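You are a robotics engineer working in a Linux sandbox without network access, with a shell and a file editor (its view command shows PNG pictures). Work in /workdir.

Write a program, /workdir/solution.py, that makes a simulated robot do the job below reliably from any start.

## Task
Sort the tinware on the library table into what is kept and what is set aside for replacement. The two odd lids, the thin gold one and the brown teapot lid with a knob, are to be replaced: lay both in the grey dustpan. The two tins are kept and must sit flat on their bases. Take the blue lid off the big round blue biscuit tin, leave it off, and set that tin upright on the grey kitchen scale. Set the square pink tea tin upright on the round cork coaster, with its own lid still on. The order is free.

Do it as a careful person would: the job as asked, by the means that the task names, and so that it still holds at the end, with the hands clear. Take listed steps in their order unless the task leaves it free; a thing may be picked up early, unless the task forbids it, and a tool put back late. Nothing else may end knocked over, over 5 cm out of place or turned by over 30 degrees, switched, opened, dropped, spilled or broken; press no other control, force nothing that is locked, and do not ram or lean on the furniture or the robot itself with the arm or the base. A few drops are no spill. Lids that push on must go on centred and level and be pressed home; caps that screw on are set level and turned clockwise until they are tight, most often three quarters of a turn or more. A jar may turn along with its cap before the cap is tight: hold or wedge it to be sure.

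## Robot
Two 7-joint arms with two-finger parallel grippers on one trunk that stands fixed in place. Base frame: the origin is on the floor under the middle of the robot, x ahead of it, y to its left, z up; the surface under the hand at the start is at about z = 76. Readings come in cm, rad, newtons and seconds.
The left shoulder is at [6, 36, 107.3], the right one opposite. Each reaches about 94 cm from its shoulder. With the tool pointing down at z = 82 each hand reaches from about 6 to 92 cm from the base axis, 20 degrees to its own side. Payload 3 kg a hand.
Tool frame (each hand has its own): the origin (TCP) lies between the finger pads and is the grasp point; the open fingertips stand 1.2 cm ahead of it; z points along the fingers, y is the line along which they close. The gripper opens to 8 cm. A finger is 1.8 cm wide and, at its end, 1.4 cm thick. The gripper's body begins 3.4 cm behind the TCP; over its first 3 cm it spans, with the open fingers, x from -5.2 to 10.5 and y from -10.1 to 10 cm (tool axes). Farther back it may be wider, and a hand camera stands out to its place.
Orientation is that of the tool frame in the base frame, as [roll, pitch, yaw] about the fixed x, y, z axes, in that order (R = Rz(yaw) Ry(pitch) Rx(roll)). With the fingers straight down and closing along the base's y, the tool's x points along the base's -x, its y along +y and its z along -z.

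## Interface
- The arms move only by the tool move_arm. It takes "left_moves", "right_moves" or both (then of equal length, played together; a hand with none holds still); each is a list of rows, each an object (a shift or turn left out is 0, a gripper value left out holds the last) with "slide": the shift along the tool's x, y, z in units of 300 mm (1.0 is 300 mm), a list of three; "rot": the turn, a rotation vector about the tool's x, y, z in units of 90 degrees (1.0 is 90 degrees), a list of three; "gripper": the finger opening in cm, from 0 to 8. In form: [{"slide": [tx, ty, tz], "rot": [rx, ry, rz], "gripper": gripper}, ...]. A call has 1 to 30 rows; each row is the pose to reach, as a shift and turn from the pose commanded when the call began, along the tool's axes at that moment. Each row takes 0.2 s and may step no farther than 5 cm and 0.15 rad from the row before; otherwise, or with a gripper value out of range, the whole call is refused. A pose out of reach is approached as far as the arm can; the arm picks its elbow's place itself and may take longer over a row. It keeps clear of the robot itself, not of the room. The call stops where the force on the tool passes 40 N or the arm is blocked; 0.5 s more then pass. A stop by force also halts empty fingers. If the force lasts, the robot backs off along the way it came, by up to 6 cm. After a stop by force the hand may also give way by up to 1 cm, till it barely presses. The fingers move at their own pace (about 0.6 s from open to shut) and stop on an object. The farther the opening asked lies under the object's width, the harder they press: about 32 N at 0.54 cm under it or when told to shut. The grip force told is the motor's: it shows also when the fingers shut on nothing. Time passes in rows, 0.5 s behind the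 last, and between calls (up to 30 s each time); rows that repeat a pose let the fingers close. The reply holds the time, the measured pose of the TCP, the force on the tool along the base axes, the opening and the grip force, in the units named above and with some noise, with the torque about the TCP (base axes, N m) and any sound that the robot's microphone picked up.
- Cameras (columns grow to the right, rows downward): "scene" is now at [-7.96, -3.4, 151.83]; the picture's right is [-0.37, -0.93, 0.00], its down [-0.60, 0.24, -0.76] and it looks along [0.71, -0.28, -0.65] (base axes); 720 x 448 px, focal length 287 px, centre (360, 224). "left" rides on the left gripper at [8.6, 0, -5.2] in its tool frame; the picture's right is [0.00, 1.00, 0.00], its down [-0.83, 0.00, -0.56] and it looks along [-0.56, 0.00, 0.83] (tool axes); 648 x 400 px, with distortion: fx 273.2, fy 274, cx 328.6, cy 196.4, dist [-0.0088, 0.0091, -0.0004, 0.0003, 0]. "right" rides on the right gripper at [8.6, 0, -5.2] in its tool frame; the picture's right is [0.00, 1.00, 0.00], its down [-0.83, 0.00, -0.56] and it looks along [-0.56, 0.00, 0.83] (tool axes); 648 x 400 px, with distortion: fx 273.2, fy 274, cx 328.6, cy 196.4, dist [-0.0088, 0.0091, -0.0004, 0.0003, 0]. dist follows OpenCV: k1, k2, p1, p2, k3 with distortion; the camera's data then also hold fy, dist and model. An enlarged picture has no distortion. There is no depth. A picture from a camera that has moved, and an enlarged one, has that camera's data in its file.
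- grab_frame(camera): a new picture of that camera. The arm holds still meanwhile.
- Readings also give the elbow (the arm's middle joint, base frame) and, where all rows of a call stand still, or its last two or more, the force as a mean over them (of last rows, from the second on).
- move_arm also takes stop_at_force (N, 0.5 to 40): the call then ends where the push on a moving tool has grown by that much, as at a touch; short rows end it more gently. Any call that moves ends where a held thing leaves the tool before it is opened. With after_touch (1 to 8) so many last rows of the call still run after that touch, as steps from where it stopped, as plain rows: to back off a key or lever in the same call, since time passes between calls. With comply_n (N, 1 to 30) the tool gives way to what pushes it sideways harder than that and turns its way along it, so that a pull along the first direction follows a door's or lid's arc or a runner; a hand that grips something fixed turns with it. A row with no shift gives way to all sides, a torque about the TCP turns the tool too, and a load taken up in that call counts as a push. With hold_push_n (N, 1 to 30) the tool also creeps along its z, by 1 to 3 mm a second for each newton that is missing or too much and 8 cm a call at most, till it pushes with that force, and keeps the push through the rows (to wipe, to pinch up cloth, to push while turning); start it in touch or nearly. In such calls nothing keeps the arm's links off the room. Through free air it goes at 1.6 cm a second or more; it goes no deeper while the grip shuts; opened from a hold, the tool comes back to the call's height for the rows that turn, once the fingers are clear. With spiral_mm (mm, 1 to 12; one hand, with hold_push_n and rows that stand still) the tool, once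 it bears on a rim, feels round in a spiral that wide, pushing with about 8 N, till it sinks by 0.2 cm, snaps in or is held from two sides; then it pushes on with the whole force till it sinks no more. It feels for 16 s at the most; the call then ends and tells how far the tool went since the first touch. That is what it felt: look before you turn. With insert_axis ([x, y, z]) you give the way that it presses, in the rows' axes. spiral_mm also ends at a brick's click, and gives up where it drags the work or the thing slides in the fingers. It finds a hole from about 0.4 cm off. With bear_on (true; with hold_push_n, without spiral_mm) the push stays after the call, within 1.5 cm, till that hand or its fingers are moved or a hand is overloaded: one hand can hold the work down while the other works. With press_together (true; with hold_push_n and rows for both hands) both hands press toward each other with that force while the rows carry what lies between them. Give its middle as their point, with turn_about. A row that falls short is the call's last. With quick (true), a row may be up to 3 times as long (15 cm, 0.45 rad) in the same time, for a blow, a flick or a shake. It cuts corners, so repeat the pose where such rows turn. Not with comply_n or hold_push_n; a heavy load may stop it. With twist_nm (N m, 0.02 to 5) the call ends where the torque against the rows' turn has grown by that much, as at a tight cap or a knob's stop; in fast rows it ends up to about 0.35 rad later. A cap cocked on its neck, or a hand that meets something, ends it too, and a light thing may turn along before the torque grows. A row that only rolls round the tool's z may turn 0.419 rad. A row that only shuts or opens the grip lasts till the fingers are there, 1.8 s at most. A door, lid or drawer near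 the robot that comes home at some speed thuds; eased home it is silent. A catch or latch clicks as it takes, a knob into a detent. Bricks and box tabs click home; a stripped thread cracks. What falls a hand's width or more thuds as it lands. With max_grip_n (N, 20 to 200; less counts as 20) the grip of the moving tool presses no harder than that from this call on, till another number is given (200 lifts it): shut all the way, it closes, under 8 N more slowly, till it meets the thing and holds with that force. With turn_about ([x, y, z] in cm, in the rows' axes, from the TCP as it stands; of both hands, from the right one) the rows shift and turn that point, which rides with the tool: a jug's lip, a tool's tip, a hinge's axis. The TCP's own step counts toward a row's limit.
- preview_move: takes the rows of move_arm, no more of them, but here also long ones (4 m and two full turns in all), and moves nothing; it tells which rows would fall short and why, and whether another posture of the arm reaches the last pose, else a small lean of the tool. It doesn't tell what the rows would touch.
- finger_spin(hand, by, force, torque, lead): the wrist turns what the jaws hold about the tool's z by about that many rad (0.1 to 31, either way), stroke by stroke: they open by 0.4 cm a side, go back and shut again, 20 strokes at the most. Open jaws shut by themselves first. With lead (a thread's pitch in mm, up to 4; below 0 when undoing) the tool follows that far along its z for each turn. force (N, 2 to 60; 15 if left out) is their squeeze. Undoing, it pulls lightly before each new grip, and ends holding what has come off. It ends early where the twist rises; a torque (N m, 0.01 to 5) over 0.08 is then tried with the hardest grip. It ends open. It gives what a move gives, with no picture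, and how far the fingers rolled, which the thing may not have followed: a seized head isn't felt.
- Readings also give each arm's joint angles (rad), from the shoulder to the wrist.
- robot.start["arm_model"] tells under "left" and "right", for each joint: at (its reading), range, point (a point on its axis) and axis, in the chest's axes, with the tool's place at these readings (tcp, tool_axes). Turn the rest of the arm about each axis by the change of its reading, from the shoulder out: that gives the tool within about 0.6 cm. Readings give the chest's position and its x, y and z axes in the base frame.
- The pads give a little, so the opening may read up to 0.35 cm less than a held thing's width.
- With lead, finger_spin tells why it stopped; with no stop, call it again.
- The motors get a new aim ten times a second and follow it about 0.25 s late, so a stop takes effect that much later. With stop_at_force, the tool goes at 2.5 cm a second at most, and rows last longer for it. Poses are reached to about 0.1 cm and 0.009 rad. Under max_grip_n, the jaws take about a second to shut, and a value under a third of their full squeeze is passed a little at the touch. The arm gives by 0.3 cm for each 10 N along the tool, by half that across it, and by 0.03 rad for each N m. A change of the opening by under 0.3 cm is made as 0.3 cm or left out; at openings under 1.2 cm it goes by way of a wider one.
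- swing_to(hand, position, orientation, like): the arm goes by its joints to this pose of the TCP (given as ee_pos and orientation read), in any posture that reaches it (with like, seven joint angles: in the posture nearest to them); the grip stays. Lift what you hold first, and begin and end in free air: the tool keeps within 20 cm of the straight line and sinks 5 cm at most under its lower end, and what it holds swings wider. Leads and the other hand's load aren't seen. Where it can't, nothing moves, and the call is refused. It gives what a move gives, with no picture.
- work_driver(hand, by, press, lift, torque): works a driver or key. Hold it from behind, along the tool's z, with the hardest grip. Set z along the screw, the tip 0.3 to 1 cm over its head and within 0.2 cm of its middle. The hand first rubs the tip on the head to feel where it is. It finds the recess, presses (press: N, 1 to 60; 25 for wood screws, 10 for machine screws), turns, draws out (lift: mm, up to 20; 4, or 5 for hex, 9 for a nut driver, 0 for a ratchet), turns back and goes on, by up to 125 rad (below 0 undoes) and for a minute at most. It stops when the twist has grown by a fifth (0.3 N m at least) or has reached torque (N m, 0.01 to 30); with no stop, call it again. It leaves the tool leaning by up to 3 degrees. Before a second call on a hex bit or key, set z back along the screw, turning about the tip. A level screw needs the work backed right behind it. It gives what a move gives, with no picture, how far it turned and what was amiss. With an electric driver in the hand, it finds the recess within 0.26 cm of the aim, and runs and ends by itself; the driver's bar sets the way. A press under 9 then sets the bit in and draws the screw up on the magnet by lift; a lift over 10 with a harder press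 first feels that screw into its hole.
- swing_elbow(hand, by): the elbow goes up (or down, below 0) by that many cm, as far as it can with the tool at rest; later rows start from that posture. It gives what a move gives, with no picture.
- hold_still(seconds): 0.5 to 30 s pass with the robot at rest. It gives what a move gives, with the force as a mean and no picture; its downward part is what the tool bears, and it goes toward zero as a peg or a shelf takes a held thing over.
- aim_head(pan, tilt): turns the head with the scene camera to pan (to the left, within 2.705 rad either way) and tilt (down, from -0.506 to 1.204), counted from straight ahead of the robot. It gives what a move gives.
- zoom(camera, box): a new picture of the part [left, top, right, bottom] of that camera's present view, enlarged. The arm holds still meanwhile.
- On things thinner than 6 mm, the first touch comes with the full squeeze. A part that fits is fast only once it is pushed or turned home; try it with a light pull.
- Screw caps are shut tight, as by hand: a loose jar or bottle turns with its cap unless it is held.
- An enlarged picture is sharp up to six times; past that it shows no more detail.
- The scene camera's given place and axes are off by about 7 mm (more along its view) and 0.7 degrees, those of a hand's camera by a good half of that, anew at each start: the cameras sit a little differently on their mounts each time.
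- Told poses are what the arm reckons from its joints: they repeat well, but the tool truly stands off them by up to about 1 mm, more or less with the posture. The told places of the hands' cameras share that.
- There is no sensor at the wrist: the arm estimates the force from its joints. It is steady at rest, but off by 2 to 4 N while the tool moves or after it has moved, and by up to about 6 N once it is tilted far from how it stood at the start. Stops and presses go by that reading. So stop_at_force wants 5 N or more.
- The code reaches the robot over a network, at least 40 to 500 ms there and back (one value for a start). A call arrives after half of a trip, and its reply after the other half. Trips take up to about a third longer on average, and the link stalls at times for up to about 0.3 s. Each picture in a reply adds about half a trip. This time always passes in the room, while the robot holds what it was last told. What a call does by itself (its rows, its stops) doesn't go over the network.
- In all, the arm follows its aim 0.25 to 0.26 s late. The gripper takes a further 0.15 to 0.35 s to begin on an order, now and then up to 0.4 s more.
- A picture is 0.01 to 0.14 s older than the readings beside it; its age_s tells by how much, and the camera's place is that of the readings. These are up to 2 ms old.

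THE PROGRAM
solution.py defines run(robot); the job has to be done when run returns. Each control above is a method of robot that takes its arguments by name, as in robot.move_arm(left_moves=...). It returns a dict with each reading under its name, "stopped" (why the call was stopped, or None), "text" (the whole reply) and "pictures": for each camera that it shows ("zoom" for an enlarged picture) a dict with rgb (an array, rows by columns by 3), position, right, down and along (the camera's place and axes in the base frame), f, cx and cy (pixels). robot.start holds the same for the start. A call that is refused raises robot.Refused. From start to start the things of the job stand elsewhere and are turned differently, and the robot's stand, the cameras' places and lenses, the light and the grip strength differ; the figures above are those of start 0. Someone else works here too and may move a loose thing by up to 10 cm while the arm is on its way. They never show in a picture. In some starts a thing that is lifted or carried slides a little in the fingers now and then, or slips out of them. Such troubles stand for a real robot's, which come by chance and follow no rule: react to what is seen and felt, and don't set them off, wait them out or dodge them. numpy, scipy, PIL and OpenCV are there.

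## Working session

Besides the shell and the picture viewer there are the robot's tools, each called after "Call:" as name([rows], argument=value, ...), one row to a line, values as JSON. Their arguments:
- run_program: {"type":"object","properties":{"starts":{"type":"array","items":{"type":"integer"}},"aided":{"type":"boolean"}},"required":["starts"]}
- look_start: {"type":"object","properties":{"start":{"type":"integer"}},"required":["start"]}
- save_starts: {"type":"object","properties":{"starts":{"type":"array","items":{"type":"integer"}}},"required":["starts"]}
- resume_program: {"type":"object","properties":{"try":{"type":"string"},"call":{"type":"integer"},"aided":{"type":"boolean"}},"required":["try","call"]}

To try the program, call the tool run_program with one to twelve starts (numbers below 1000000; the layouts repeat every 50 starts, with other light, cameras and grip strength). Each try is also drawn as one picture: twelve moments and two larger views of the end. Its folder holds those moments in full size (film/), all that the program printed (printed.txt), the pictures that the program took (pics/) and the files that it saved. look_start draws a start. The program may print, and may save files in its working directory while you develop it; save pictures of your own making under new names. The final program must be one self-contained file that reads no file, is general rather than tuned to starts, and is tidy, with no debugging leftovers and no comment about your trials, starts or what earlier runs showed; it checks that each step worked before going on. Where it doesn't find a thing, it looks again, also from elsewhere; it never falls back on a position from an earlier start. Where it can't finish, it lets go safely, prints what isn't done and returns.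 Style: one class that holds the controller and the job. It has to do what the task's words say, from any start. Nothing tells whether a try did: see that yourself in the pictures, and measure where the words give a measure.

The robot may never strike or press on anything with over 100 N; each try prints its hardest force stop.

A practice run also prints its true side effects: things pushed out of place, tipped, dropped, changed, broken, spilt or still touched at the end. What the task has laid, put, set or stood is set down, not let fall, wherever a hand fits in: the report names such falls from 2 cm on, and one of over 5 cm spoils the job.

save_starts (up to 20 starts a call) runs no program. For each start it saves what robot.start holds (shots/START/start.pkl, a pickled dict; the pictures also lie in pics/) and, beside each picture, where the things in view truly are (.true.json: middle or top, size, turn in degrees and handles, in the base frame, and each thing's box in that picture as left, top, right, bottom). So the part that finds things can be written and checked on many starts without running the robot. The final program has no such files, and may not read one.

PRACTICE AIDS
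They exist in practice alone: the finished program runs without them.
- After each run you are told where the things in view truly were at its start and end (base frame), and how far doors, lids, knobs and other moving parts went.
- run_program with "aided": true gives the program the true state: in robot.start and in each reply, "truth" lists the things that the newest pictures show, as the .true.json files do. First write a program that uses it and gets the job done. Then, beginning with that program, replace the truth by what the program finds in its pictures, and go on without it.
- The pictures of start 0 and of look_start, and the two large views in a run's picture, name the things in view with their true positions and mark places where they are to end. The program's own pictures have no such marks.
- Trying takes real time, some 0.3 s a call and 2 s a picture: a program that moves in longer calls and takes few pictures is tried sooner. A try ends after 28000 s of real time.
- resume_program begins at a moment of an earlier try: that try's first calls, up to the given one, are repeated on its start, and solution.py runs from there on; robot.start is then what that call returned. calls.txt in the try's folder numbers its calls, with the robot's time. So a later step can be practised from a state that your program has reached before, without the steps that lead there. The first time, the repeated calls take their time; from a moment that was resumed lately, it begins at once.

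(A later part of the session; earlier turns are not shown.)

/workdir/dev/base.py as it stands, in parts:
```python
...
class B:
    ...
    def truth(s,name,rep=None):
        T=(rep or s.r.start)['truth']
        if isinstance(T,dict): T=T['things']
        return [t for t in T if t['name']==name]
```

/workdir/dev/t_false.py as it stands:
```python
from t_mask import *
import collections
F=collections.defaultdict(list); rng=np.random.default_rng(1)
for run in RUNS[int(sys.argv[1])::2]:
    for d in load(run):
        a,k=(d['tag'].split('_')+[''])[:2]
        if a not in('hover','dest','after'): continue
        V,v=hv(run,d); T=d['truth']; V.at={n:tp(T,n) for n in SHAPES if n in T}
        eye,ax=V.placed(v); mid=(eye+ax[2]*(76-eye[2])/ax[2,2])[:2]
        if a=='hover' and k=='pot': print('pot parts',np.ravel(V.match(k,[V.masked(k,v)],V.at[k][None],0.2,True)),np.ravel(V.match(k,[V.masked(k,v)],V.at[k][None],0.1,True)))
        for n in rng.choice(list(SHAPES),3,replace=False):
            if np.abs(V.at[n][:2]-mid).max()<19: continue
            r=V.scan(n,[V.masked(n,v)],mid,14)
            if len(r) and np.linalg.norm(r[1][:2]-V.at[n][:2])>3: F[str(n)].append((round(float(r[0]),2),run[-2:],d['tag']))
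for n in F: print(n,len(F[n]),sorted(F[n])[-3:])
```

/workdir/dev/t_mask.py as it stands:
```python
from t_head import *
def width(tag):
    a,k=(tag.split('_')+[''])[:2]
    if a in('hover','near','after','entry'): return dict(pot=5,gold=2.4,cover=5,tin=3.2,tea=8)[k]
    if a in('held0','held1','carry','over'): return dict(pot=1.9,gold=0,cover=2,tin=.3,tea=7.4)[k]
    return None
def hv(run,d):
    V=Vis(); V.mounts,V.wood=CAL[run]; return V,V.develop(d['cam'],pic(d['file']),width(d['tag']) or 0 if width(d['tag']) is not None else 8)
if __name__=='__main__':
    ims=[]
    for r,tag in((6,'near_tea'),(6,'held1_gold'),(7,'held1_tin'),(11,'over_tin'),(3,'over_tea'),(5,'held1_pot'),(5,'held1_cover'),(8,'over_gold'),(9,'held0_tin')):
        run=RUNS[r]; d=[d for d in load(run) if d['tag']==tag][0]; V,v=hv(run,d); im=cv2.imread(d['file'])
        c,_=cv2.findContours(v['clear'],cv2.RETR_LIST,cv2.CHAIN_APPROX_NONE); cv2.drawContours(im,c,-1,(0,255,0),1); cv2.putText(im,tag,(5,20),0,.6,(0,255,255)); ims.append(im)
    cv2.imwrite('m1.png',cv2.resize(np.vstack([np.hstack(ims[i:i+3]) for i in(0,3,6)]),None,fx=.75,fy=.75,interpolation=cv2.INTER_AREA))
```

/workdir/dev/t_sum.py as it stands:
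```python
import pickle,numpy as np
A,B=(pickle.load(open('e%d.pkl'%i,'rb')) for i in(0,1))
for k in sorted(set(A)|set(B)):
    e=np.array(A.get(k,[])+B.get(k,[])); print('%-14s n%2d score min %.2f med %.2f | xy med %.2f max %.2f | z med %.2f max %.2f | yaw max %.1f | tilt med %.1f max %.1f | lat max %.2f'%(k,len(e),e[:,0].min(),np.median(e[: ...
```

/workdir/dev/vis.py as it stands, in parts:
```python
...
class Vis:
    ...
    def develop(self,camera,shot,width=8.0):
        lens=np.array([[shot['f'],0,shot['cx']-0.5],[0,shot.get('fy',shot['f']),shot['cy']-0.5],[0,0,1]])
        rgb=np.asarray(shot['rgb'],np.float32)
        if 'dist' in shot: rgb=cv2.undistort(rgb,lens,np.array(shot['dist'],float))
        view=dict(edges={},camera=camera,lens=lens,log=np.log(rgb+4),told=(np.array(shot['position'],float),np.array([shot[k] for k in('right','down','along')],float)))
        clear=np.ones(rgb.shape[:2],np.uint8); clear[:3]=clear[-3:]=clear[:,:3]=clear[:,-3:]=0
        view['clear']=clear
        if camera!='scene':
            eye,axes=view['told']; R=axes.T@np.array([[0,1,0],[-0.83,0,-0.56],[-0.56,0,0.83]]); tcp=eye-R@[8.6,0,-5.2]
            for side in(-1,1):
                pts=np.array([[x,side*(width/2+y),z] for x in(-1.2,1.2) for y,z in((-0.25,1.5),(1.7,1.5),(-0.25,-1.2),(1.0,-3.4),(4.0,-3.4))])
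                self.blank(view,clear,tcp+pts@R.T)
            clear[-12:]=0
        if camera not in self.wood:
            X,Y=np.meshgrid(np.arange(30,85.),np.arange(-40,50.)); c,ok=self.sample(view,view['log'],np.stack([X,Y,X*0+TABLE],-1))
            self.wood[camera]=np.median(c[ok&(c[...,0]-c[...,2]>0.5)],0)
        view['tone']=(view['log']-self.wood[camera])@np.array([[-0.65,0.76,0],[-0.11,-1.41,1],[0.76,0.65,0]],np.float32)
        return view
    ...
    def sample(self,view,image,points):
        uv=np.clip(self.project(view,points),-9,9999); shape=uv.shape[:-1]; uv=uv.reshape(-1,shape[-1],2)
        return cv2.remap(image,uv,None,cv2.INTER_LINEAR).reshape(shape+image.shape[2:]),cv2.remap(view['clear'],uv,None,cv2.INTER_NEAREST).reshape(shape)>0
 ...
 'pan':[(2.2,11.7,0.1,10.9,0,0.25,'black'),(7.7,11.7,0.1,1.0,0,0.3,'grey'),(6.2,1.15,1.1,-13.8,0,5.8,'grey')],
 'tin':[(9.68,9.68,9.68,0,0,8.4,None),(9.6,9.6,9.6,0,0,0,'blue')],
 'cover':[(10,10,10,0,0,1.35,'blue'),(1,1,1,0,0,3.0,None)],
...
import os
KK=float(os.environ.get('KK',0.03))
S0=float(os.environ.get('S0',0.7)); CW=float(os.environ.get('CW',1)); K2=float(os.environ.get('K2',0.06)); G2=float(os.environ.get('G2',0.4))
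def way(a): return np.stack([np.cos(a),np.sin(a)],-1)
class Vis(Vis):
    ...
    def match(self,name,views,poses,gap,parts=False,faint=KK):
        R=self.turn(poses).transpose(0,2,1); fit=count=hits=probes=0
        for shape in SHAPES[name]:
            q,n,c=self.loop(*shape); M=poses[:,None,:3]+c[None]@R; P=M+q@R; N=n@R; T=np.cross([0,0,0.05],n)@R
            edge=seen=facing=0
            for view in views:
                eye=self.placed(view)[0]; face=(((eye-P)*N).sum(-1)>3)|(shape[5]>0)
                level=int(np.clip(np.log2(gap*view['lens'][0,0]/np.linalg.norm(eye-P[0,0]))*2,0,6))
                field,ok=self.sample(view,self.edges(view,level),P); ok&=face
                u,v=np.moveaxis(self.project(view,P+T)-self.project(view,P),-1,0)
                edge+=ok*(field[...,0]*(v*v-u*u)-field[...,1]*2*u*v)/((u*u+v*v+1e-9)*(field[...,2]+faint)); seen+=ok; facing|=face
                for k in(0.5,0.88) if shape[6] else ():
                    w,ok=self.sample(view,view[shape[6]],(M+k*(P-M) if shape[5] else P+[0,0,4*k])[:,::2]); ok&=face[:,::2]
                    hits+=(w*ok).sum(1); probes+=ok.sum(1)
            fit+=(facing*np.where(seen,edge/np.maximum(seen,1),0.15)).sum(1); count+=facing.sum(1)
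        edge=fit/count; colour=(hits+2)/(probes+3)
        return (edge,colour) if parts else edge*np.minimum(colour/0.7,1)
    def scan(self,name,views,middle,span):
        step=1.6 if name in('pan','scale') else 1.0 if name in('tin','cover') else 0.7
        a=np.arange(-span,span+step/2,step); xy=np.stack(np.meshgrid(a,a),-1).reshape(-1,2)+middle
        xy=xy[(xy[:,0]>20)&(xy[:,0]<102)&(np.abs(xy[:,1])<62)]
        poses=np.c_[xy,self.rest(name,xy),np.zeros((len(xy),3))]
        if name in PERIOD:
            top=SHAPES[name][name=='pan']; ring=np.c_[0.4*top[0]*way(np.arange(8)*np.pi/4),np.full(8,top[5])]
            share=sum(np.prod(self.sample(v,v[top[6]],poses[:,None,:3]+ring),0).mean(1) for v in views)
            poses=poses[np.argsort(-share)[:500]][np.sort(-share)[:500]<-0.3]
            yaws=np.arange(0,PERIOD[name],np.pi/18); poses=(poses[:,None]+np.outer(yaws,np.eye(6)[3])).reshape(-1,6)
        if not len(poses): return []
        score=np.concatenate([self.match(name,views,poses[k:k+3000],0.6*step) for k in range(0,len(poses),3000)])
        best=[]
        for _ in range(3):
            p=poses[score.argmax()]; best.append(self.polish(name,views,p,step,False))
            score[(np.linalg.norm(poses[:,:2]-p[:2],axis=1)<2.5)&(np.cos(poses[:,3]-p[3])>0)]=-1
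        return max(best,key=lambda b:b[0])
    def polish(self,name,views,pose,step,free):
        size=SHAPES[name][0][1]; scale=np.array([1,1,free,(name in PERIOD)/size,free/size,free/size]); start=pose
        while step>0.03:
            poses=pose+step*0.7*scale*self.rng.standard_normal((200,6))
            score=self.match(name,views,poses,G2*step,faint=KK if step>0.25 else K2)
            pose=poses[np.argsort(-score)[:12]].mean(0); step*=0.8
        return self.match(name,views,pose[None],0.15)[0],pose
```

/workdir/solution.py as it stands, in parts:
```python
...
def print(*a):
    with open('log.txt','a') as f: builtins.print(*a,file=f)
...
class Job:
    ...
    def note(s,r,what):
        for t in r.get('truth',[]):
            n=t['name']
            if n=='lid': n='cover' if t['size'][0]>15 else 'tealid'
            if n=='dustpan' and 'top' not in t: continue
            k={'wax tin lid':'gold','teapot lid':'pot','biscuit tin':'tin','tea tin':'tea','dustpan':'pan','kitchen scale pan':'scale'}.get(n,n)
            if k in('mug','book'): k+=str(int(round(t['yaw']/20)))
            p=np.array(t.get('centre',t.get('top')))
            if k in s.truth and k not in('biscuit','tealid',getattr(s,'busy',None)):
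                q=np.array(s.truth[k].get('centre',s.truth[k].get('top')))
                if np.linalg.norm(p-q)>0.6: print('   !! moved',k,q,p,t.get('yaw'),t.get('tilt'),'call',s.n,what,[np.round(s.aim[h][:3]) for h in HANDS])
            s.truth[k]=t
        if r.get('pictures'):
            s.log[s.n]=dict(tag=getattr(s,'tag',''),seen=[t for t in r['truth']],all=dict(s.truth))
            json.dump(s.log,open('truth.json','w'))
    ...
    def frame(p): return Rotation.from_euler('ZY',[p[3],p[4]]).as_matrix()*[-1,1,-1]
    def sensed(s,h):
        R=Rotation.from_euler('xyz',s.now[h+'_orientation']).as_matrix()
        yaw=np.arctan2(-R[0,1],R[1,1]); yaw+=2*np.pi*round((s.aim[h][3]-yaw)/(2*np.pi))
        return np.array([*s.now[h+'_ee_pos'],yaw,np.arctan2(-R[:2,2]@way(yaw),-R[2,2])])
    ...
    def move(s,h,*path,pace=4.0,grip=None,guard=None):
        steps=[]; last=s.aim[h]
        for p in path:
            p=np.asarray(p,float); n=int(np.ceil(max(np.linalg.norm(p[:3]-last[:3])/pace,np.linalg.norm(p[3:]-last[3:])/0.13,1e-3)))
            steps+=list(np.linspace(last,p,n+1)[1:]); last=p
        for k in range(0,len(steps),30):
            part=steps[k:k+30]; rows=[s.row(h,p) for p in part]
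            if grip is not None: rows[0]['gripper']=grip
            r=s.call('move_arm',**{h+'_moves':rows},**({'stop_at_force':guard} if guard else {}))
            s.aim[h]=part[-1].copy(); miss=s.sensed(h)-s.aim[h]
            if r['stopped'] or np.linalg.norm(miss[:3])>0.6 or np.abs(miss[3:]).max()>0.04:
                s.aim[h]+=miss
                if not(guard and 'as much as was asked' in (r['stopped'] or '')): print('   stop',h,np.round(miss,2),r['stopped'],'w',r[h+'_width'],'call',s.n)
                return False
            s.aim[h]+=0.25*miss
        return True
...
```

View /workdir/dev/m1.png

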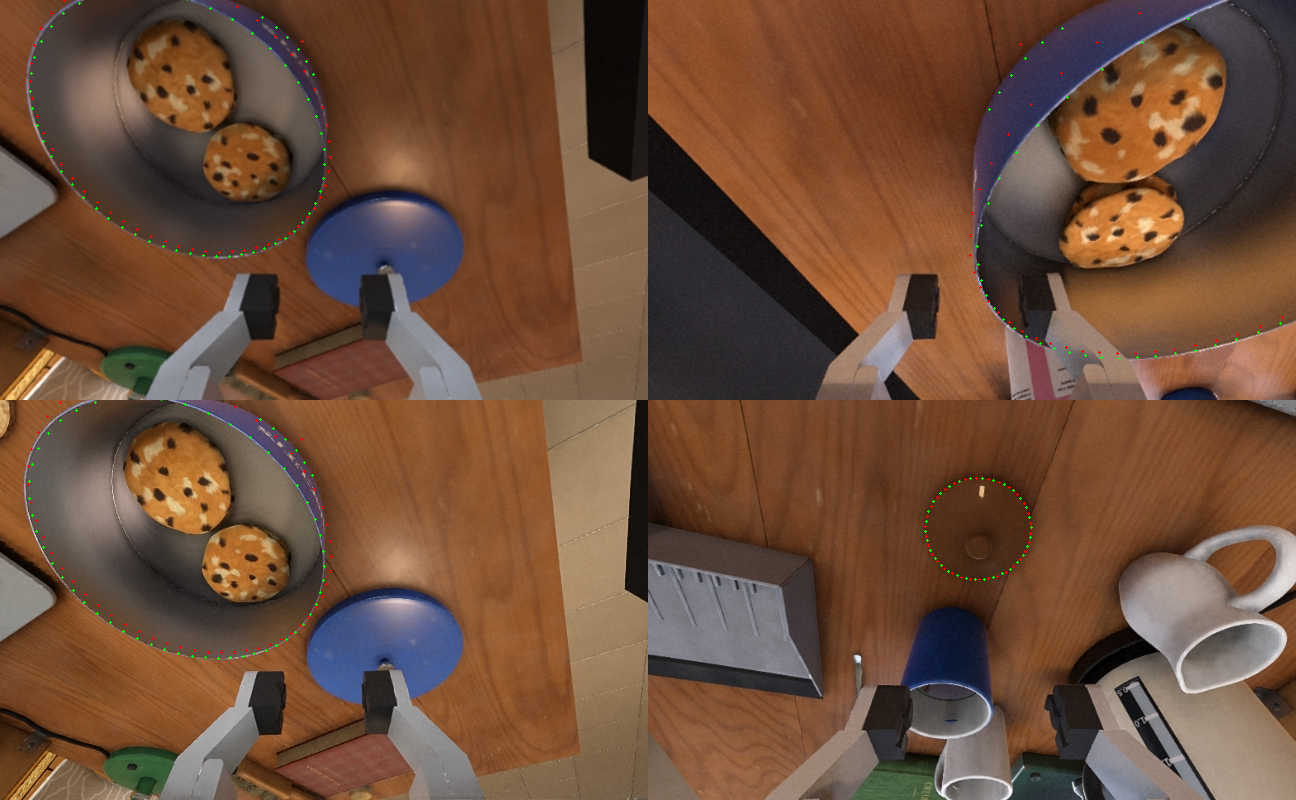

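```bash
cd /workdir/dev && python3 - <<'E'
s=open('vis.py').read()
s=s.replace("(9.6,9.6,9.6,0,0,0,'blue')","(9.6,9.6,9.6,0,0,0,None)").replace("get('S0',0.7)","get('S0',1.0)").replace("get('CW',1)","get('CW',1.5)").replace("get('K2',0.06)","get('K2',0.08)").replace("get('KK',0.03)","get('KK',0.012)")
s=s.replace("(M+k*(P-M) if shape[5] else P+[0,0,4*k])","(M+k*(P-M))").replace("score=self.match(name,views,poses,G2*step,faint=KK if step>0.25 else K2)","score=self.match(name,views,poses,G2*step,True,KK if step>0.25 else K2)[0]")
s=s.replace("""ring=np.c_[0.4*top[0]*way(np.arange(8)*np.pi/4),np.full(8,top[5])]""","""ring=np.c_[0.7*min(top[:2])*way(np.arange(12)*np.pi/6),np.full(12,top[5])]""").replace("share=sum(np.prod(self.sample(v,v[top[6]],poses[:,None,:3]+ring),0).mean(1) for v in views)","share=np.max([np.prod(self.sample(v,v[top[6]],poses[:,None,:3]+ring),0).mean(1) for v in views],0)").replace("<-0.3]","<-0.2]")
open('vis.py','w').write(s)
E
export OMP_NUM_THREADS=1 OPENBLAS_NUM_THREADS=1; (python3 t_hand.py 0 tin,cover,gold,pan,scale,coaster > o1.txt 2>&1 &  python3 t_hand.py 1 tin,cover,gold,pan,scale,coaster > o2.txt 2>&1; wait); cat o1.txt o2.txt;  python3 t_sum.py; (python3 t_false.py 0 > o1.txt 2>&1 &  python3 t_false.py 1 > o2.txt 2>&1; wait); cat o1.txt o2.txt | grep -v parts;  (python3 t_head.py 0 7 > o1.txt 2>&1 &  python3 t_head.py 7 14 > o2.txt 2>&1; wait); cat o1.txt o2.txt | sed 's/ | /|/g; s/|scale.*!!//' | grep -o -E "start[0-9]+|(pot|tin) [0-9.]+ [0-9.!]+|[a-z]+ [0-9.]+ [-0-9./]+!!" | tr '\n' ' '
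```

```text
coaster dest   n14 score min 0.89 med 0.90 | xy med 0.06 max 0.11 | z med 0.00 max 0.00 | yaw max 0.0 | tilt med 0.0 max 0.0 | lat max 0.10
cover after    n14 score min 0.83 med 0.86 | xy med 0.07 max 0.14 | z med 0.00 max 0.00 | yaw max 0.0 | tilt med 0.0 max 0.0 | lat max 0.12
cover both     n14 score min 0.75 med 0.84 | xy med 0.07 max 0.15 | z med 0.00 max 0.00 | yaw max 0.0 | tilt med 0.0 max 0.0 | lat max 0.10
cover free     n14 score min 0.76 med 0.85 | xy med 0.05 max 0.16 | z med 0.01 max 0.14 | yaw max 0.0 | tilt med 0.2 max 0.5 | lat max 0.09
cover hover    n13 score min 0.82 med 0.86 | xy med 0.05 max 0.16 | z med 0.00 max 0.00 | yaw max 0.0 | tilt med 0.0 max 0.0 | lat max 0.08
cover near     n14 score min 0.67 med 0.73 | xy med 0.07 max 0.15 | z med 0.00 max 0.00 | yaw max 0.0 | tilt med 0.0 max 0.0 | lat max 0.10
gold after     n15 score min 0.54 med 0.94 | xy med 0.14 max 0.22 | z med -0.05 max 0.05 | yaw max 0.0 | tilt med 0.0 max 0.0 | lat max 0.20
gold both      n15 score min 0.89 med 0.94 | xy med 0.20 max 0.26 | z med -0.15 max 0.15 | yaw max 0.0 | tilt med 0.0 max 0.0 | lat max 0.21
gold free      n15 score min 0.89 med 0.95 | xy med 0.07 max 0.16 | z med -0.52 max 0.64 | yaw max 0.0 | tilt med 5.3 max 6.3 | lat max 0.08
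gold hover     n15 score min 0.89 med 0.94 | xy med 0.19 max 0.21 | z med -0.15 max 0.15 | yaw max 0.0 | tilt med 0.0 max 0.0 | lat max 0.18
gold near      n15 score min 0.67 med 0.80 | xy med 0.23 max 0.34 | z med -0.15 max 0.15 | yaw max 0.0 | tilt med 0.0 max 0.0 | lat max 0.23
pan dest       n31 score min 0.60 med 0.68 | xy med 0.13 max 0.25 | z med 0.00 max 0.00 | yaw max 1.3 | tilt med 0.0 max 0.0 | lat max 0.19
scale dest     n14 score min 0.71 med 0.89 | xy med 0.09 max 0.16 | z med 0.00 max 0.00 | yaw max 0.5 | tilt med 0.0 max 0.0 | lat max 0.12
tin after      n14 score min 0.60 med 0.72 | xy med 0.12 max 0.29 | z med 0.05 max 0.05 | yaw max 0.0 | tilt med 0.0 max 0.0 | lat max 0.22
tin both       n14 score min 0.62 med 0.76 | xy med 0.09 max 0.19 | z med 0.05 max 0.05 | yaw max 0.0 | tilt med 0.0 max 0.0 | lat max 0.16
tin free       n14 score min 0.65 med 0.77 | xy med 0.15 max 0.29 | z med 0.19 max 0.40 | yaw max 0.0 | tilt med 0.8 max 2.3 | lat max 0.17
tin hover      n14 score min 0.63 med 0.76 | xy med 0.10 max 0.19 | z med 0.05 max 0.05 | yaw max 0.0 | tilt med 0.0 max 0.0 | lat max 0.19
tin near       n14 score min 0.40 med 0.46 | xy med 0.13 max 0.25 | z med 0.05 max 0.05 | yaw max 0.0 | tilt med 0.0 max 0.0 | lat max 0.22
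cover 35 [(0.19, 't5', 'after_tea'), (0.24, 't0', 'dest_coaster'), (0.27, 't2', 'after_pot')]
tin 28 [(0.33, 't0', 'dest_pan'), (0.36, '13', 'dest_pan'), (0.36, '13', 'dest_pan')]
pot 22 [(0.38, '10', 'hover_tea'), (0.39, 't2', 'after_tea'), (0.41, 't8', 'after_tea')]
gold 39 [(0.17, 't0', 'hover_tin'), (0.18, 't2', 'after_pot'), (0.25, 't0', 'after_pot')]
scale 18 [(0.56, 't2', 'hover_cover'), (0.56, 't8', 'hover_cover'), (0.57, '13', 'hover_cover')]
coaster 39 [(0.26, 't0', 'hover_tea'), (0.28, 't0', 'hover_gold'), (0.32, '10', 'hover_tin')]
pan 26 [(0.26, '15', 'dest_scale'), (0.26, 't2', 'dest_scale'), (0.26, 't8', 'dest_scale')]
cover 34 [(0.23, 't4', 'after_tea'), (0.24, 't9', 'after_tea'), (0.25, 't1', 'dest_coaster')]
tin 27 [(0.35, 't1', 'dest_pan'), (0.37, '14', 'dest_pan'), (0.37, '14', 'dest_pan')]
pot 24 [(0.38, '11', 'hover_tin'), (0.39, 't1', 'after_tea'), (0.44, 't9', 'after_tin')]
gold 40 [(0.21, 't1', 'hover_tin'), (0.22, 't4', 'hover_tin'), (0.22, 't9', 'dest_pan')]
scale 20 [(0.51, 't6', 'hover_cover'), (0.56, '14', 'hover_cover'), (0.58, 't4', 'hover_cover')]
coaster 39 [(0.25, 't7', 'hover_tea'), (0.26, '14', 'hover_tin'), (0.28, 't1', 'hover_gold')]
pan 25 [(0.26, '11', 'hover_tea'), (0.27, 't7', 'dest_scale'), (0.32, 't1', 'hover_cover')]
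tea 2 [(0.07, 't6', 'hover_tin'), (0.15, '14', 'after_gold')]
start0 tin 0.86 0.0 pot 0.73 0.1 start0 tin 0.81 0.0 gold 0.24 89.5!! pot 0.45 66.7!! coaster 0.27 29.6!! pan 0.38 2.0/-2!! start1 tin 0.87 0.1 pot 0.63 0.2 start1 tin 0.83 0.3 pot 0.94 0.1 start2 tin 0.79 0.0 pot 0.65 0.2 start2 tin 0.79 0.2 pot 0.92 0.2 start4 tin 0.87 0.0 pot 0.60 0.2 start4 tin 0.78 0.3 pot 0.93 0.0 start5 tin 0.79 0.1 pot 0.58 0.1 start5 tin 0.81 0.1 pot 0.93 0.3 coaster 0.25 23.5!! start6 tin 0.87 0.0 pot 0.70 0.1 start6 tin 0.84 0.3 pot 0.94 0.0 start10 tin 0.87 0.1 pot 0.73 0.1 start10 tin 0.84 0.2 pot 0.93 0.3 start11 tin 0.87 0.1 pot 0.72 0.1 start11 tin 0.85 0.1 pot 0.95 0.2 start13 tin 0.87 0.1 pot 0.62 0.0 start13 tin 0.75 0.0 gold 0.21 45.2!! pot 0.34 92.0!! pan 0.26 19.0/132!! start14 tin 0.87 0.1 pot 0.68 0.1 start14 tin 0.81 0.0 pot 0.90 0.3 start15 tin 0.86 0.0 pot 0.60 0.1 start15 tin 0.73 0.2 pot 0.92 0.1 start7 tin 0.88 0.1 pot 0.65 0.2 start7 tin 0.78 0.3 pot 0.41 34.4!! coaster 0.24 13.1!! pan 0.36 115.6/157!! start8 tin 0.87 0.1 pot 0.65 0.1 start8 tin 0.78 0.2 pot 0.93 0.1 start9 tin 0.87 0.1 pot 0.71 0.1 start9 tin 0.84 0.2 pot 0.93 0.2 
```

```bash
cd /workdir && cat > dev/main.py <<'E'
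"""Sort the tinware: the odd lids into the dustpan, the tins onto the scale and the coaster.

Lengths are in cm and angles in rad.  A hand's pose is (x, y, z, yaw, tilt), with the fingers
straight down at tilt 0.  A thing's pose is (x, y, z of its foot, yaw, lean about x, lean about y).
"""
import itertools

import cv2
import numpy as np
from scipy import ndimage
from scipy.optimize import least_squares
from scipy.spatial.transform import Rotation

POT, GOLD, COVER = "teapot lid", "gold lid", "blue lid"
TIN, TEA = "biscuit tin", "tea tin"
PAN, SCALE, COASTER = "dustpan", "scale", "coaster"

# What is moved, in the order of work, and what it is put on.
JOB = {POT: PAN, GOLD: PAN, COVER: None, TIN: SCALE, TEA: COASTER}
TRIES = 6

TABLE = 76.0
CRUISE = 102.0
HANDS = {"left": 1, "right": -1}
CAMERAS = ("scene", "left", "right")
UP = np.array([0.0, 0.0, 1.0, 0.0, 0.0])
GRID = np.stack(np.meshgrid(np.arange(10.0, 111), np.arange(-75.0, 76), indexing="ij"), -1)

# A tone is (greyness, pinkness, brightness) in log colour, counted from the table's wood.
TONE_AXES = np.float32([[-0.65, 0.76, 0], [-0.11, -1.41, 1], [0.76, 0.65, 0]])
COLOURS = {
    "wood": ((-0.4, -0.1, -3.0), (0.45, 0.1, 0.5)),
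    "brown": ((-0.3, -0.08, -1.3), (0.4, 0.1, 0.0)),
    "gold": ((-0.1, -0.5, -1.0), (0.55, -0.13, 1.5)),
    "blue": ((0.95, -0.1, -2.0), (1.8, 0.4, 1.0)),
    "pink": ((0.1, 0.35, -1.5), (0.9, 0.9, 1.5)),
    "cork": ((0.08, -0.14, 0.2), (0.45, -0.01, 1.2)),
    "grey": ((0.58, -0.08, -0.05), (0.9, 0.09, 0.9)),
    "black": ((0.45, -0.12, -3.0), (1.1, 0.15, -0.05)),
}

# The level outlines of each thing: half length, half width, corner radius, middle, colour within.
OUTLINES = {
    TEA: [(3.75, 3.75, 1.5, (0, 0, 11.55), "pink"), (3.6, 3.6, 1.4, (0, 0, 0), None)],
    TIN: [(9.68, 9.68, 9.68, (0, 0, 8.45), None), (9.6, 9.6, 9.6, (0, 0, 0), None)],
    COVER: [(10, 10, 10, (0, 0, 1.35), "blue"), (1, 1, 1, (0, 0, 3.0), None)],
    PAN: [(7.7, 11.7, 0.1, (1, 0, 0.3), "grey"), (2.2, 11.7, 0.1, (10.9, 0, 0.25), "black"),
          (6.2, 1.15, 1.1, (-13.8, 0, 5.8), "grey")],
    SCALE: [(10.9, 8.45, 1.8, (-1.8, 0, 1.75), "grey"), (1.2, 3, 0.1, (-10.3, 0, 1.8), None),
            (0.9, 0.9, 0.9, (-10.3, -5.5, 1.9), None)],
    GOLD: [(4.35, 4.35, 4.35, (0, 0, 0.85), "gold")],
    POT: [(4.3, 4.3, 4.3, (0, 0, 0.9), "brown")],
    COASTER: [(5, 5, 5, (0, 0, 0.55), "cork")],
}
# Radius and height of the things that count as round obstacles.
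SIZES = {POT: (4.3, 4.0), GOLD: (4.4, 1.2), COVER: (10.1, 1.8), TIN: (9.8, 8.5), TEA: (5.2, 11.6),
         COASTER: (5.0, 0.6)}
# The turn after which a thing that is not round looks the same again.
PERIODS = {TEA: np.pi / 2, PAN: 2 * np.pi, SCALE: 2 * np.pi}
# What a thing can rest on: the base, the half size of its top and the height that it gives.
BASES = {POT: [(PAN, 11, 0.35)], GOLD: [(PAN, 11, 0.35), (COVER, 9, 1.45)], COVER: [(TIN, 4, 7.1)],
         TIN: [(SCALE, 8, 1.8)], TEA: [(COASTER, 4, 0.6)]}
HIDDEN_BY = {POT: (TEA, TIN), COVER: (GOLD, TEA), TIN: (TEA,), PAN: (GOLD, POT, TEA),
             SCALE: (TIN, TEA, PAN), COASTER: (TEA, TIN)}

# Each grasp: distance from the thing's axis, height over its foot, opening on the way in,
# the widths that tell of a good hold, and the clearance with which the thing is carried.
GRASPS = {
    POT: dict(radius=0.0, height=3.6, opening=5.0, widths=(1.4, 2.3), clearance=1.2),
    GOLD: dict(radius=4.35, height=1.4, opening=2.4, widths=(-0.1, 0.7), clearance=1.2),
    COVER: dict(radius=0.0, height=3.2, opening=5.0, widths=(1.5, 2.4), clearance=2.0),
    TIN: dict(radius=9.65, height=6.2, opening=3.2, widths=(0.12, 1.2), clearance=3.0),
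    TEA: dict(radius=0.0, height=8.7, opening=8.0, widths=(6.9, 7.7), clearance=1.2),
}
# The tea tin's lid is wider than the jaws open, so they slide in under it from this far aside.
SLIDE = 6.4
# Points on the underside of the gripper's body and of its camera, in the tool frame.
GRIPPER_BODY = ([(x, y, -3.4) for x in range(-4, 5, 2) for y in range(-10, 11, 2)]
                + [(x, y, -3.4) for x in (6.5, 8.5, 10.5) for y in (-2, 0, 2)])


class TinwareSorter:
    """The controller of the arms and cameras, and the job that is done with them."""

    def __init__(self, robot):
        self.robot = robot
        self.reading = robot.start
        self.aim = {hand: np.zeros(5) for hand in HANDS}
        self.aim = {hand: self.sensed(hand) for hand in HANDS}
        self.mounts = {camera: np.zeros(6) for camera in CAMERAS}
        self.wood = {}
        self.at = {}
        self.missing = set()
        self.set_down = set()
        self.clutter = np.full(GRID.shape[:2], TABLE)
        self.random = np.random.default_rng(0)

    # ------------------------------------------------------------------ geometry

    @staticmethod
    def way(angle):
        return np.stack([np.cos(angle), np.sin(angle)], -1)

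    @staticmethod
    def wrap(angle, period=2 * np.pi):
        return (angle + period / 2) % period - period / 2

    @staticmethod
    def tool_axes(pose):
        return Rotation.from_euler("ZY", pose[3:]).as_matrix() * [-1, 1, -1]

    @staticmethod
    def thing_axes(pose):
        lean = Rotation.from_rotvec(pose[..., [4, 5, 5]] * [1, 1, 0])
        return (lean * Rotation.from_rotvec(pose[..., 3:4] * [0, 0, 1])).as_matrix()

    def turned(self, vector, yaw):
        return np.r_[vector[0] * self.way(yaw) + vector[1] * self.way(yaw + np.pi / 2), vector[2]]

    def local(self, name, xy):
        """Places on the table, along and across the named thing from its middle."""
        pose = self.at[name]
        return (xy - pose[:2]) @ self.way(pose[3]), (xy - pose[:2]) @ self.way(pose[3] + np.pi / 2)

    def apart(self, one, other):
        if one not in self.at or other not in self.at:
            return np.inf
        return np.linalg.norm(self.at[one][:2] - self.at[other][:2])

    def rest_height(self, name, xy):
        height = np.full(xy.shape[:-1], TABLE)
        for base, half, rise in BASES.get(name, ()):
            if base in self.at:
                on = np.abs(self.local(base, xy)).max(0) < half
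                height = np.where(on, self.at[base][2] + rise, height)
        return height

    def ring(self, outline):
        """Evenly spread points of an outline, about its middle, and their outward normals."""
        length, width, corner = outline[:3]
        out = self.way(np.arange(0.5, 129) * np.pi / 64)
        line = np.sign(out) * [length - corner, width - corner] + corner * out
        run = np.r_[0, np.cumsum(np.linalg.norm(np.diff(line, axis=0), axis=1))]
        marks = np.linspace(0, run[-1], 4 * int(1.7 * run[-1] ** 0.5), endpoint=False) + 0.3
        before, after = (np.c_[np.interp(at, run, line[:, 0]), np.interp(at, run, line[:, 1]), 0 * at]
                         for at in (marks - 0.05, marks + 0.05))
        return (before + after) / 2, np.cross(after - before, [0, 0, 10])

    def solid(self, name, margin):
        """Points whose hull holds the named thing."""
        rings = [(self.ring(outline), outline[3]) for outline in OUTLINES[name]]
        top = np.vstack([points + margin * out + middle for (points, out), middle in rings])
        if name == PAN:
            top = np.vstack([top[top[:, 0] > -8]] + [[x, y * (11.7 + margin), 6.2]
                                                     for x in (-8 - margin, -3) for y in (-1, 1)])
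        points = np.vstack([top + [0, 0, margin], top * [1, 1, 0]])
        return self.at[name][:3] + points @ self.thing_axes(self.at[name]).T

    # ------------------------------------------------------------------ arms

    def sensed(self, hand):
        axes = Rotation.from_euler("xyz", self.reading[hand + "_orientation"]).as_matrix()
        yaw = self.aim[hand][3] + self.wrap(np.arctan2(-axes[0, 1], axes[1, 1]) - self.aim[hand][3])
        tilt = np.arctan2(-axes[:2, 2] @ self.way(yaw), -axes[2, 2])
        return np.r_[self.reading[hand + "_ee_pos"], yaw, tilt]

    def row(self, hand, pose):
        axes = self.tool_axes(self.aim[hand])
        turn = Rotation.from_matrix(axes.T @ self.tool_axes(pose)).as_rotvec()
        return {"slide": ((pose[:3] - self.aim[hand][:3]) @ axes / 30).tolist(),
                "rot": (turn / (np.pi / 2)).tolist()}

    def move(self, hand, *path, pace=4.0, sink=4.0, guard=None):
        """Go straight from pose to pose, `pace` cm a row; tell whether the last was reached."""
        steps = [self.aim[hand]]
        for pose in path:
            leg = pose - steps[-1]
            rows = max(np.linalg.norm(leg[:3]) / pace, -leg[2] / sink, np.linalg.norm(leg[3:]) / 0.13)
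            steps.extend(np.linspace(steps[-1], pose, int(rows) + 2)[1:])
        limit = {"stop_at_force": guard} if guard else {}
        for first in range(1, len(steps), 30):
            part = steps[first:first + 30]
            rows = [self.row(hand, pose) for pose in part]
            self.reading = self.robot.move_arm(**{hand + "_moves": rows}, **limit)
            self.aim[hand] = part[-1].copy()
            miss = self.sensed(hand) - part[-1]
            if self.reading["stopped"] or np.linalg.norm(miss[:3]) > 0.6 or np.abs(miss[3:]).max() > 0.04:
                self.aim[hand] += miss
                return False
            self.aim[hand] += 0.1 * miss
        return True

    def touch(self, hand, height, spread):
        """Feel down for something expected near `height`; tell how far above that it was met."""
        def down_to(z):
            return np.r_[self.aim[hand][:2], min(z, self.aim[hand][2]), self.aim[hand][3:]]

        if self.move(hand, down_to(height + spread), pace=0.3, guard=6):
            self.move(hand, down_to(height - spread), pace=0.1, guard=5)
        if self.aim[hand][2] > height + spread / 2:
            self.move(hand, down_to(height - spread), pace=0.1, guard=6)
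        return self.aim[hand][2] - height

    def grip(self, hand, opening):
        self.reading = self.robot.move_arm(**{hand + "_moves": [{"gripper": opening}] * 2})

    def stretch(self, hand, pose):
        """How far the wrist is from the shoulder, and how far the hand is twisted on the arm."""
        fingers = self.tool_axes(pose)[:, 2]
        flange = pose[:3] - [6, 36 * HANDS[hand], 107.3] - 20.7 * fingers
        out = flange - fingers * (flange @ fingers)
        return (np.linalg.norm(flange - 8.8 * out / np.linalg.norm(out)),
                abs(pose[3] - np.arctan2(flange[1], flange[0])))

    def strain(self, hand, pose):
        """A cost that grows towards the limits of the arm, and steeply beyond them."""
        reach, twist = self.stretch(hand, pose)
        return (0.3 * max(0, reach - 65, 28 - reach) + 30 * max(0, reach - 70.8, 23.5 - reach)
                + 0.3 * twist + 100 * max(0, twist - 1.9))

    def within_reach(self, hand, pose):
        """The pose, shifted towards the shoulder or away from it till the arm has room."""
        pose = np.array(pose, float)
        out = pose[:2] - [6, 36 * HANDS[hand]]
        for _ in range(80):
            reach = self.stretch(hand, pose)[0]
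            if 24 < reach < 70.3:
                break
            pose[:2] += (0.25 if reach < 40 else -0.25) * out / np.linalg.norm(out)
        return pose

    def travel(self, hand, pose):
        """Go to a pose in free air by way of a height that clears everything on the table."""
        here, pose = self.aim[hand], np.array(pose, float)
        corners = [here, here + max(0, CRUISE - here[2]) * UP, pose + max(0, CRUISE - pose[2]) * UP, pose]
        path = [self.within_reach(hand, step) for start, end in zip(corners, corners[1:])
                for step in np.linspace(start, end, int(np.linalg.norm(end - start) / 7.5) + 2)[1:]]
        return self.move(hand, *path, sink=3.0)

    def park(self, hand):
        """Put the hand aside, out of the head's view and of the other arm's way."""
        pose = np.array([38.0, 62.0 * HANDS[hand], 110.0, 0.3 * HANDS[hand], 0.0])
        if np.linalg.norm(self.aim[hand] - pose) < 1 or self.travel(hand, pose):
            return
        here = self.aim[hand]
        ahead = self.within_reach(hand, here + np.r_[6, 0, max(2, 94 - here[2]), 0, 0])
        if not (self.move(hand, ahead, pace=1, guard=10) and self.travel(hand, pose)):
            orientation = Rotation.from_matrix(self.tool_axes(pose)).as_euler("xyz")
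            self.reading = self.robot.swing_to(hand=hand, position=pose[:3].tolist(),
                                               orientation=orientation.tolist())
            self.aim[hand] = pose
            self.aim[hand] = self.sensed(hand)

    # ------------------------------------------------------------------ cameras

    def develop(self, camera, shot):
        """Make a view of a picture: its lens, its place, its tones and the pixels that count."""
        lens = np.array([[shot["f"], 0, shot["cx"] - 0.5], [0, shot.get("fy", shot["f"]), shot["cy"] - 0.5],
                         [0, 0, 1]])
        rgb = np.asarray(shot["rgb"], np.float32)
        if shot.get("dist") is not None:
            rgb = cv2.undistort(rgb, lens, np.array(shot["dist"], float))
        clear = np.pad(np.ones(np.subtract(rgb.shape[:2], 6), np.uint8), 3)
        view = {"camera": camera, "lens": lens, "clear": clear, "edges": {},
                "eye": np.array(shot["position"], float),
                "axes": np.array([shot["right"], shot["down"], shot["along"]], float)}
        if camera in HANDS:
            pose, half = self.sensed(camera), self.reading[camera + "_width"] / 2
            for side in (-1, 1):
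                finger = [(x, side * (half + y), z) for x in (-1.2, 1.2)
                          for y, z in ((-0.25, 1.5), (1.7, 1.5), (-0.25, -1.2), (1, -3.4), (4, -3.4))]
                self.paint(view, clear, pose[:3] + finger @ self.tool_axes(pose).T, 0)
        colour = np.log(rgb + 4)
        if camera not in self.wood:
            table, seen = self.sample(view, colour, self.raised(GRID[20:75, 35:125], TABLE))
            self.wood[camera] = np.median(table[seen & (table[..., 0] - table[..., 2] > 0.5)], 0)
        view["tone"] = cv2.GaussianBlur((colour - self.wood[camera]) @ TONE_AXES, (0, 0), 1.0)
        return view

    def hand_view(self, hand):
        self.reading = self.robot.grab_frame(camera=hand)
        return self.develop(hand, self.reading["pictures"][hand])

    def head_views(self):
        """Two enlarged views that cover the left and the right part of the table."""
        views = []
        for side in (1, -1):
            corners = [(x, side * y, z) for x, z in ((18, TABLE), (102, TABLE + 12)) for y in (-10, 62)]
            pixels = np.clip(self.project(self.overview, np.array(corners, float)), 0,
                             self.overview["clear"].shape[::-1])
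            box = [int(edge) for edge in (*pixels.min(0), *pixels.max(0))]
            views.append(self.develop("scene", self.robot.zoom(camera="scene", box=box)["pictures"]["zoom"]))
        return views

    @staticmethod
    def raised(xy, height):
        return np.concatenate([xy, np.full_like(xy[..., :1], height)], -1)

    def placed(self, view):
        """The camera's true place and axes: the told ones, corrected for its mount."""
        mount = self.mounts[view["camera"]]
        turn = cv2.Rodrigues(np.radians(mount[3:]))[0]
        return view["eye"] + mount[:3] @ view["axes"], turn @ view["axes"]

    def project(self, view, points):
        eye, axes = self.placed(view)
        rays = (points - eye) @ (view["lens"] @ axes).T
        return np.clip(rays[..., :2] / np.maximum(rays[..., 2:], 1e-3), -9999, 9999).astype(np.float32)

    def sample(self, view, image, points):
        """The image's values at a two-dimensional array of points, and whether each is in sight."""
        pixels = self.project(view, points)
        return (cv2.remap(image, pixels, None, cv2.INTER_LINEAR),
                cv2.remap(view["clear"], pixels, None, cv2.INTER_NEAREST) > 0)

    def paint(self, view, image, points, value):
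        eye, axes = self.placed(view)
        points = points[(points - eye) @ axes[2] > 1]
        if len(points) > 2:
            cv2.fillConvexPoly(image, cv2.convexHull(self.project(view, points).astype(np.int32)), value)

    def calibrate(self):
        """Find how the cameras sit on their mounts, from the wood's grain seen from many sides."""
        self.robot.aim_head(pan=0.0, tilt=0.82)
        views = []
        for hand in HANDS:
            self.park(hand)
        for hand, side in HANDS.items():
            for height, yaw, tilt in ((112, 0.0, 0.3), (104, -1.2, 0.0), (104, 1.2, 0.0)):
                self.travel(hand, [48, 6 * side, height, yaw - 0.6 * side, tilt])
                views.append(self.hand_view(hand))
            self.park(hand)
        self.overview = self.develop("scene", self.robot.grab_frame(camera="scene")["pictures"]["scene"])
        views += self.head_views()
        for _ in range(2):
            self.fit_mounts(self.grain_matches(views))

    def grain_matches(self, views):
        """For each pair of views, the rays of both towards the same patches of grain."""
        half, wide = 18, 48
        ground = self.raised(np.stack(np.meshgrid(np.arange(20, 95, 0.15), np.arange(-50, 50, 0.15),
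                                                  indexing="ij"), -1), TABLE)
        maps = []
        for view in views:
            tone, seen = self.sample(view, view["tone"], ground)
            seen &= cv2.inRange(tone, *COLOURS["wood"]) > 0
            grain = tone[..., 2] - cv2.GaussianBlur(tone[..., 2], (0, 0), 5)
            grain /= np.sqrt(cv2.GaussianBlur(grain * grain, (0, 0), 10) + 1e-4)
            maps.append((view, grain * seen, cv2.blur(np.float32(seen), (2 * half, 2 * half)) > 0.97))
        matches = []
        for (one, grain, bare), (other, other_grain, other_bare) in itertools.combinations(maps, 2):
            found = []
            for i, j in np.argwhere((bare & other_bare)[wide:-wide:24, wide:-wide:24]) * 24 + wide:
                likeness = cv2.matchTemplate(other_grain[i - wide:i + wide, j - wide:j + wide],
                                             grain[i - half:i + half, j - half:j + half], cv2.TM_CCOEFF_NORMED)
                _, best, _, (dj, di) = cv2.minMaxLoc(likeness)
                if best > 0.6:
                    found.append((ground[i, j], ground[i + di + half - wide, j + dj + half - wide]))
            if found:
                matches.append([(view, (points - self.placed(view)[0]) @ self.placed(view)[1].T)
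                                for view, points in zip((one, other), np.swapaxes(found, 0, 1))])
        return matches

    def fit_mounts(self, matches):
        def landing(view, rays):
            eye, axes = self.placed(view)
            rays = rays @ axes
            return eye[:2] + rays[:, :2] * (TABLE - eye[2]) / rays[:, 2:]

        def gaps(mounts):
            self.mounts = dict(zip(CAMERAS, mounts.reshape(3, 6)))
            return np.concatenate([0.2 * mounts] + [(landing(*one) - landing(*other)).ravel()
                                                    for one, other in matches])

        mounts = np.concatenate([self.mounts[camera] for camera in CAMERAS])
        for loss, scale in (("soft_l1", 0.3), ("cauchy", 0.1)):
            mounts = least_squares(gaps, mounts, loss=loss, f_scale=scale, max_nfev=15).x
        self.mounts = dict(zip(CAMERAS, mounts.reshape(3, 6)))

    # ------------------------------------------------------------------ finding things

    def prepared(self, name, view):
        """The view with the thing's colours marked and with what may hide it left out."""
        clear = view["clear"].copy()
        for other in HIDDEN_BY.get(name, ()):
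            if other in self.at and other not in self.missing:
                self.paint(view, clear, self.solid(other, 0.4), 0)
        marks = {colour: cv2.inRange(view["tone"], *COLOURS[colour]) / np.float32(255)
                 for *_, colour in OUTLINES[name] if colour}
        return dict(view, clear=clear, **marks)

    @staticmethod
    def edges(view, blur):
        """The direction, as a doubled angle, and the strength of the edges round each pixel."""
        level = int(np.clip(2 * np.log2(blur), 0, 6))
        if level not in view["edges"]:
            blur = 2 ** (level / 2)
            tone = view["tone"] * np.float32([1.5, 1.5, 1])
            gx, gy = cv2.Sobel(tone, -1, 1, 0, scale=1 / 8), cv2.Sobel(tone, -1, 0, 1, scale=1 / 8)
            energy = np.dstack([part.sum(-1) for part in (gx * gx - gy * gy, 2 * gx * gy, gx * gx + gy * gy)])
            energy = blur * cv2.GaussianBlur(energy, (0, 0), blur)
            view["edges"][level] = energy / (np.sqrt(energy[..., 2:]) + 1e-6)
        return view["edges"][level]

    def match(self, name, views, poses, slack, faint=0.012):
        """For each pose: how well edges follow the outlines, and how well the colours agree."""
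        axes = self.thing_axes(poses).transpose(0, 2, 1)
        fit = count = agree = probes = 0
        for outline in OUTLINES[name]:
            points, out = self.ring(outline)
            middle = poses[:, None, :3] + [outline[3]] @ axes
            points, out, along = middle + points @ axes, out @ axes, np.cross([0, 0, 0.05], out) @ axes
            edge = sights = due = 0
            for view in views:
                back = self.placed(view)[0] - points
                facing = ((back * out).sum(-1) > 3) | (outline[3][2] > 0)
                blur = slack * view["lens"][0, 0] / np.linalg.norm(back.mean((0, 1)))
                field, seen = self.sample(view, self.edges(view, blur), points)
                u, v = np.moveaxis(self.project(view, points + along) - self.project(view, points), -1, 0)
                aligned = (field[..., 0] * (v * v - u * u) - field[..., 1] * 2 * u * v) / (u * u + v * v + 1e-9)
                edge += (seen & facing) * aligned / (field[..., 2] + faint)
                sights += seen & facing
                due |= facing
                for share in (0.5, 0.88) if outline[4] else ():
                    marks, seen = self.sample(view, view[outline[4]], middle + share * (points[:, ::2] - middle))
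                    agree += (marks * seen).sum(1)
                    probes += seen.sum(1)
            fit += (due * np.where(sights, edge / np.maximum(sights, 1), 0.15)).sum(1)
            count += due.sum(1)
        return fit / count, np.minimum((agree + 2.1) / (probes + 3) / 0.7, 1)

    def score(self, name, views, poses, slack=0.15):
        edges, colours = self.match(name, views, np.atleast_2d(poses), slack)
        return edges * colours

    def polish(self, name, views, pose, step, free=False):
        """Lay the outlines onto the edges near a pose; if `free`, in height and lean as well."""
        size = OUTLINES[name][0][1]
        spread = 0.7 * np.array([1, 1, free, (name in PERIODS) / size, free / size, free / size])
        while step > 0.03:
            poses = pose + step * spread * self.random.standard_normal((200, 6))
            fit = self.match(name, views, poses, 0.4 * step, 0.012 if step > 0.25 else 0.08)[0]
            pose = poses[np.argsort(-fit)[:12]].mean(0)
            step *= 0.8
        return pose

    def scan(self, name, views, middle, span):
        """The likeliest poses of a thing that rests within `span` of a place on the table."""
        length, width, _, centre, colour = OUTLINES[name][0]
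        step = 1.6 if name in (PAN, SCALE) else 1.0 if name in (TIN, COVER) else 0.7
        line = np.arange(-span, span + step / 2, step)
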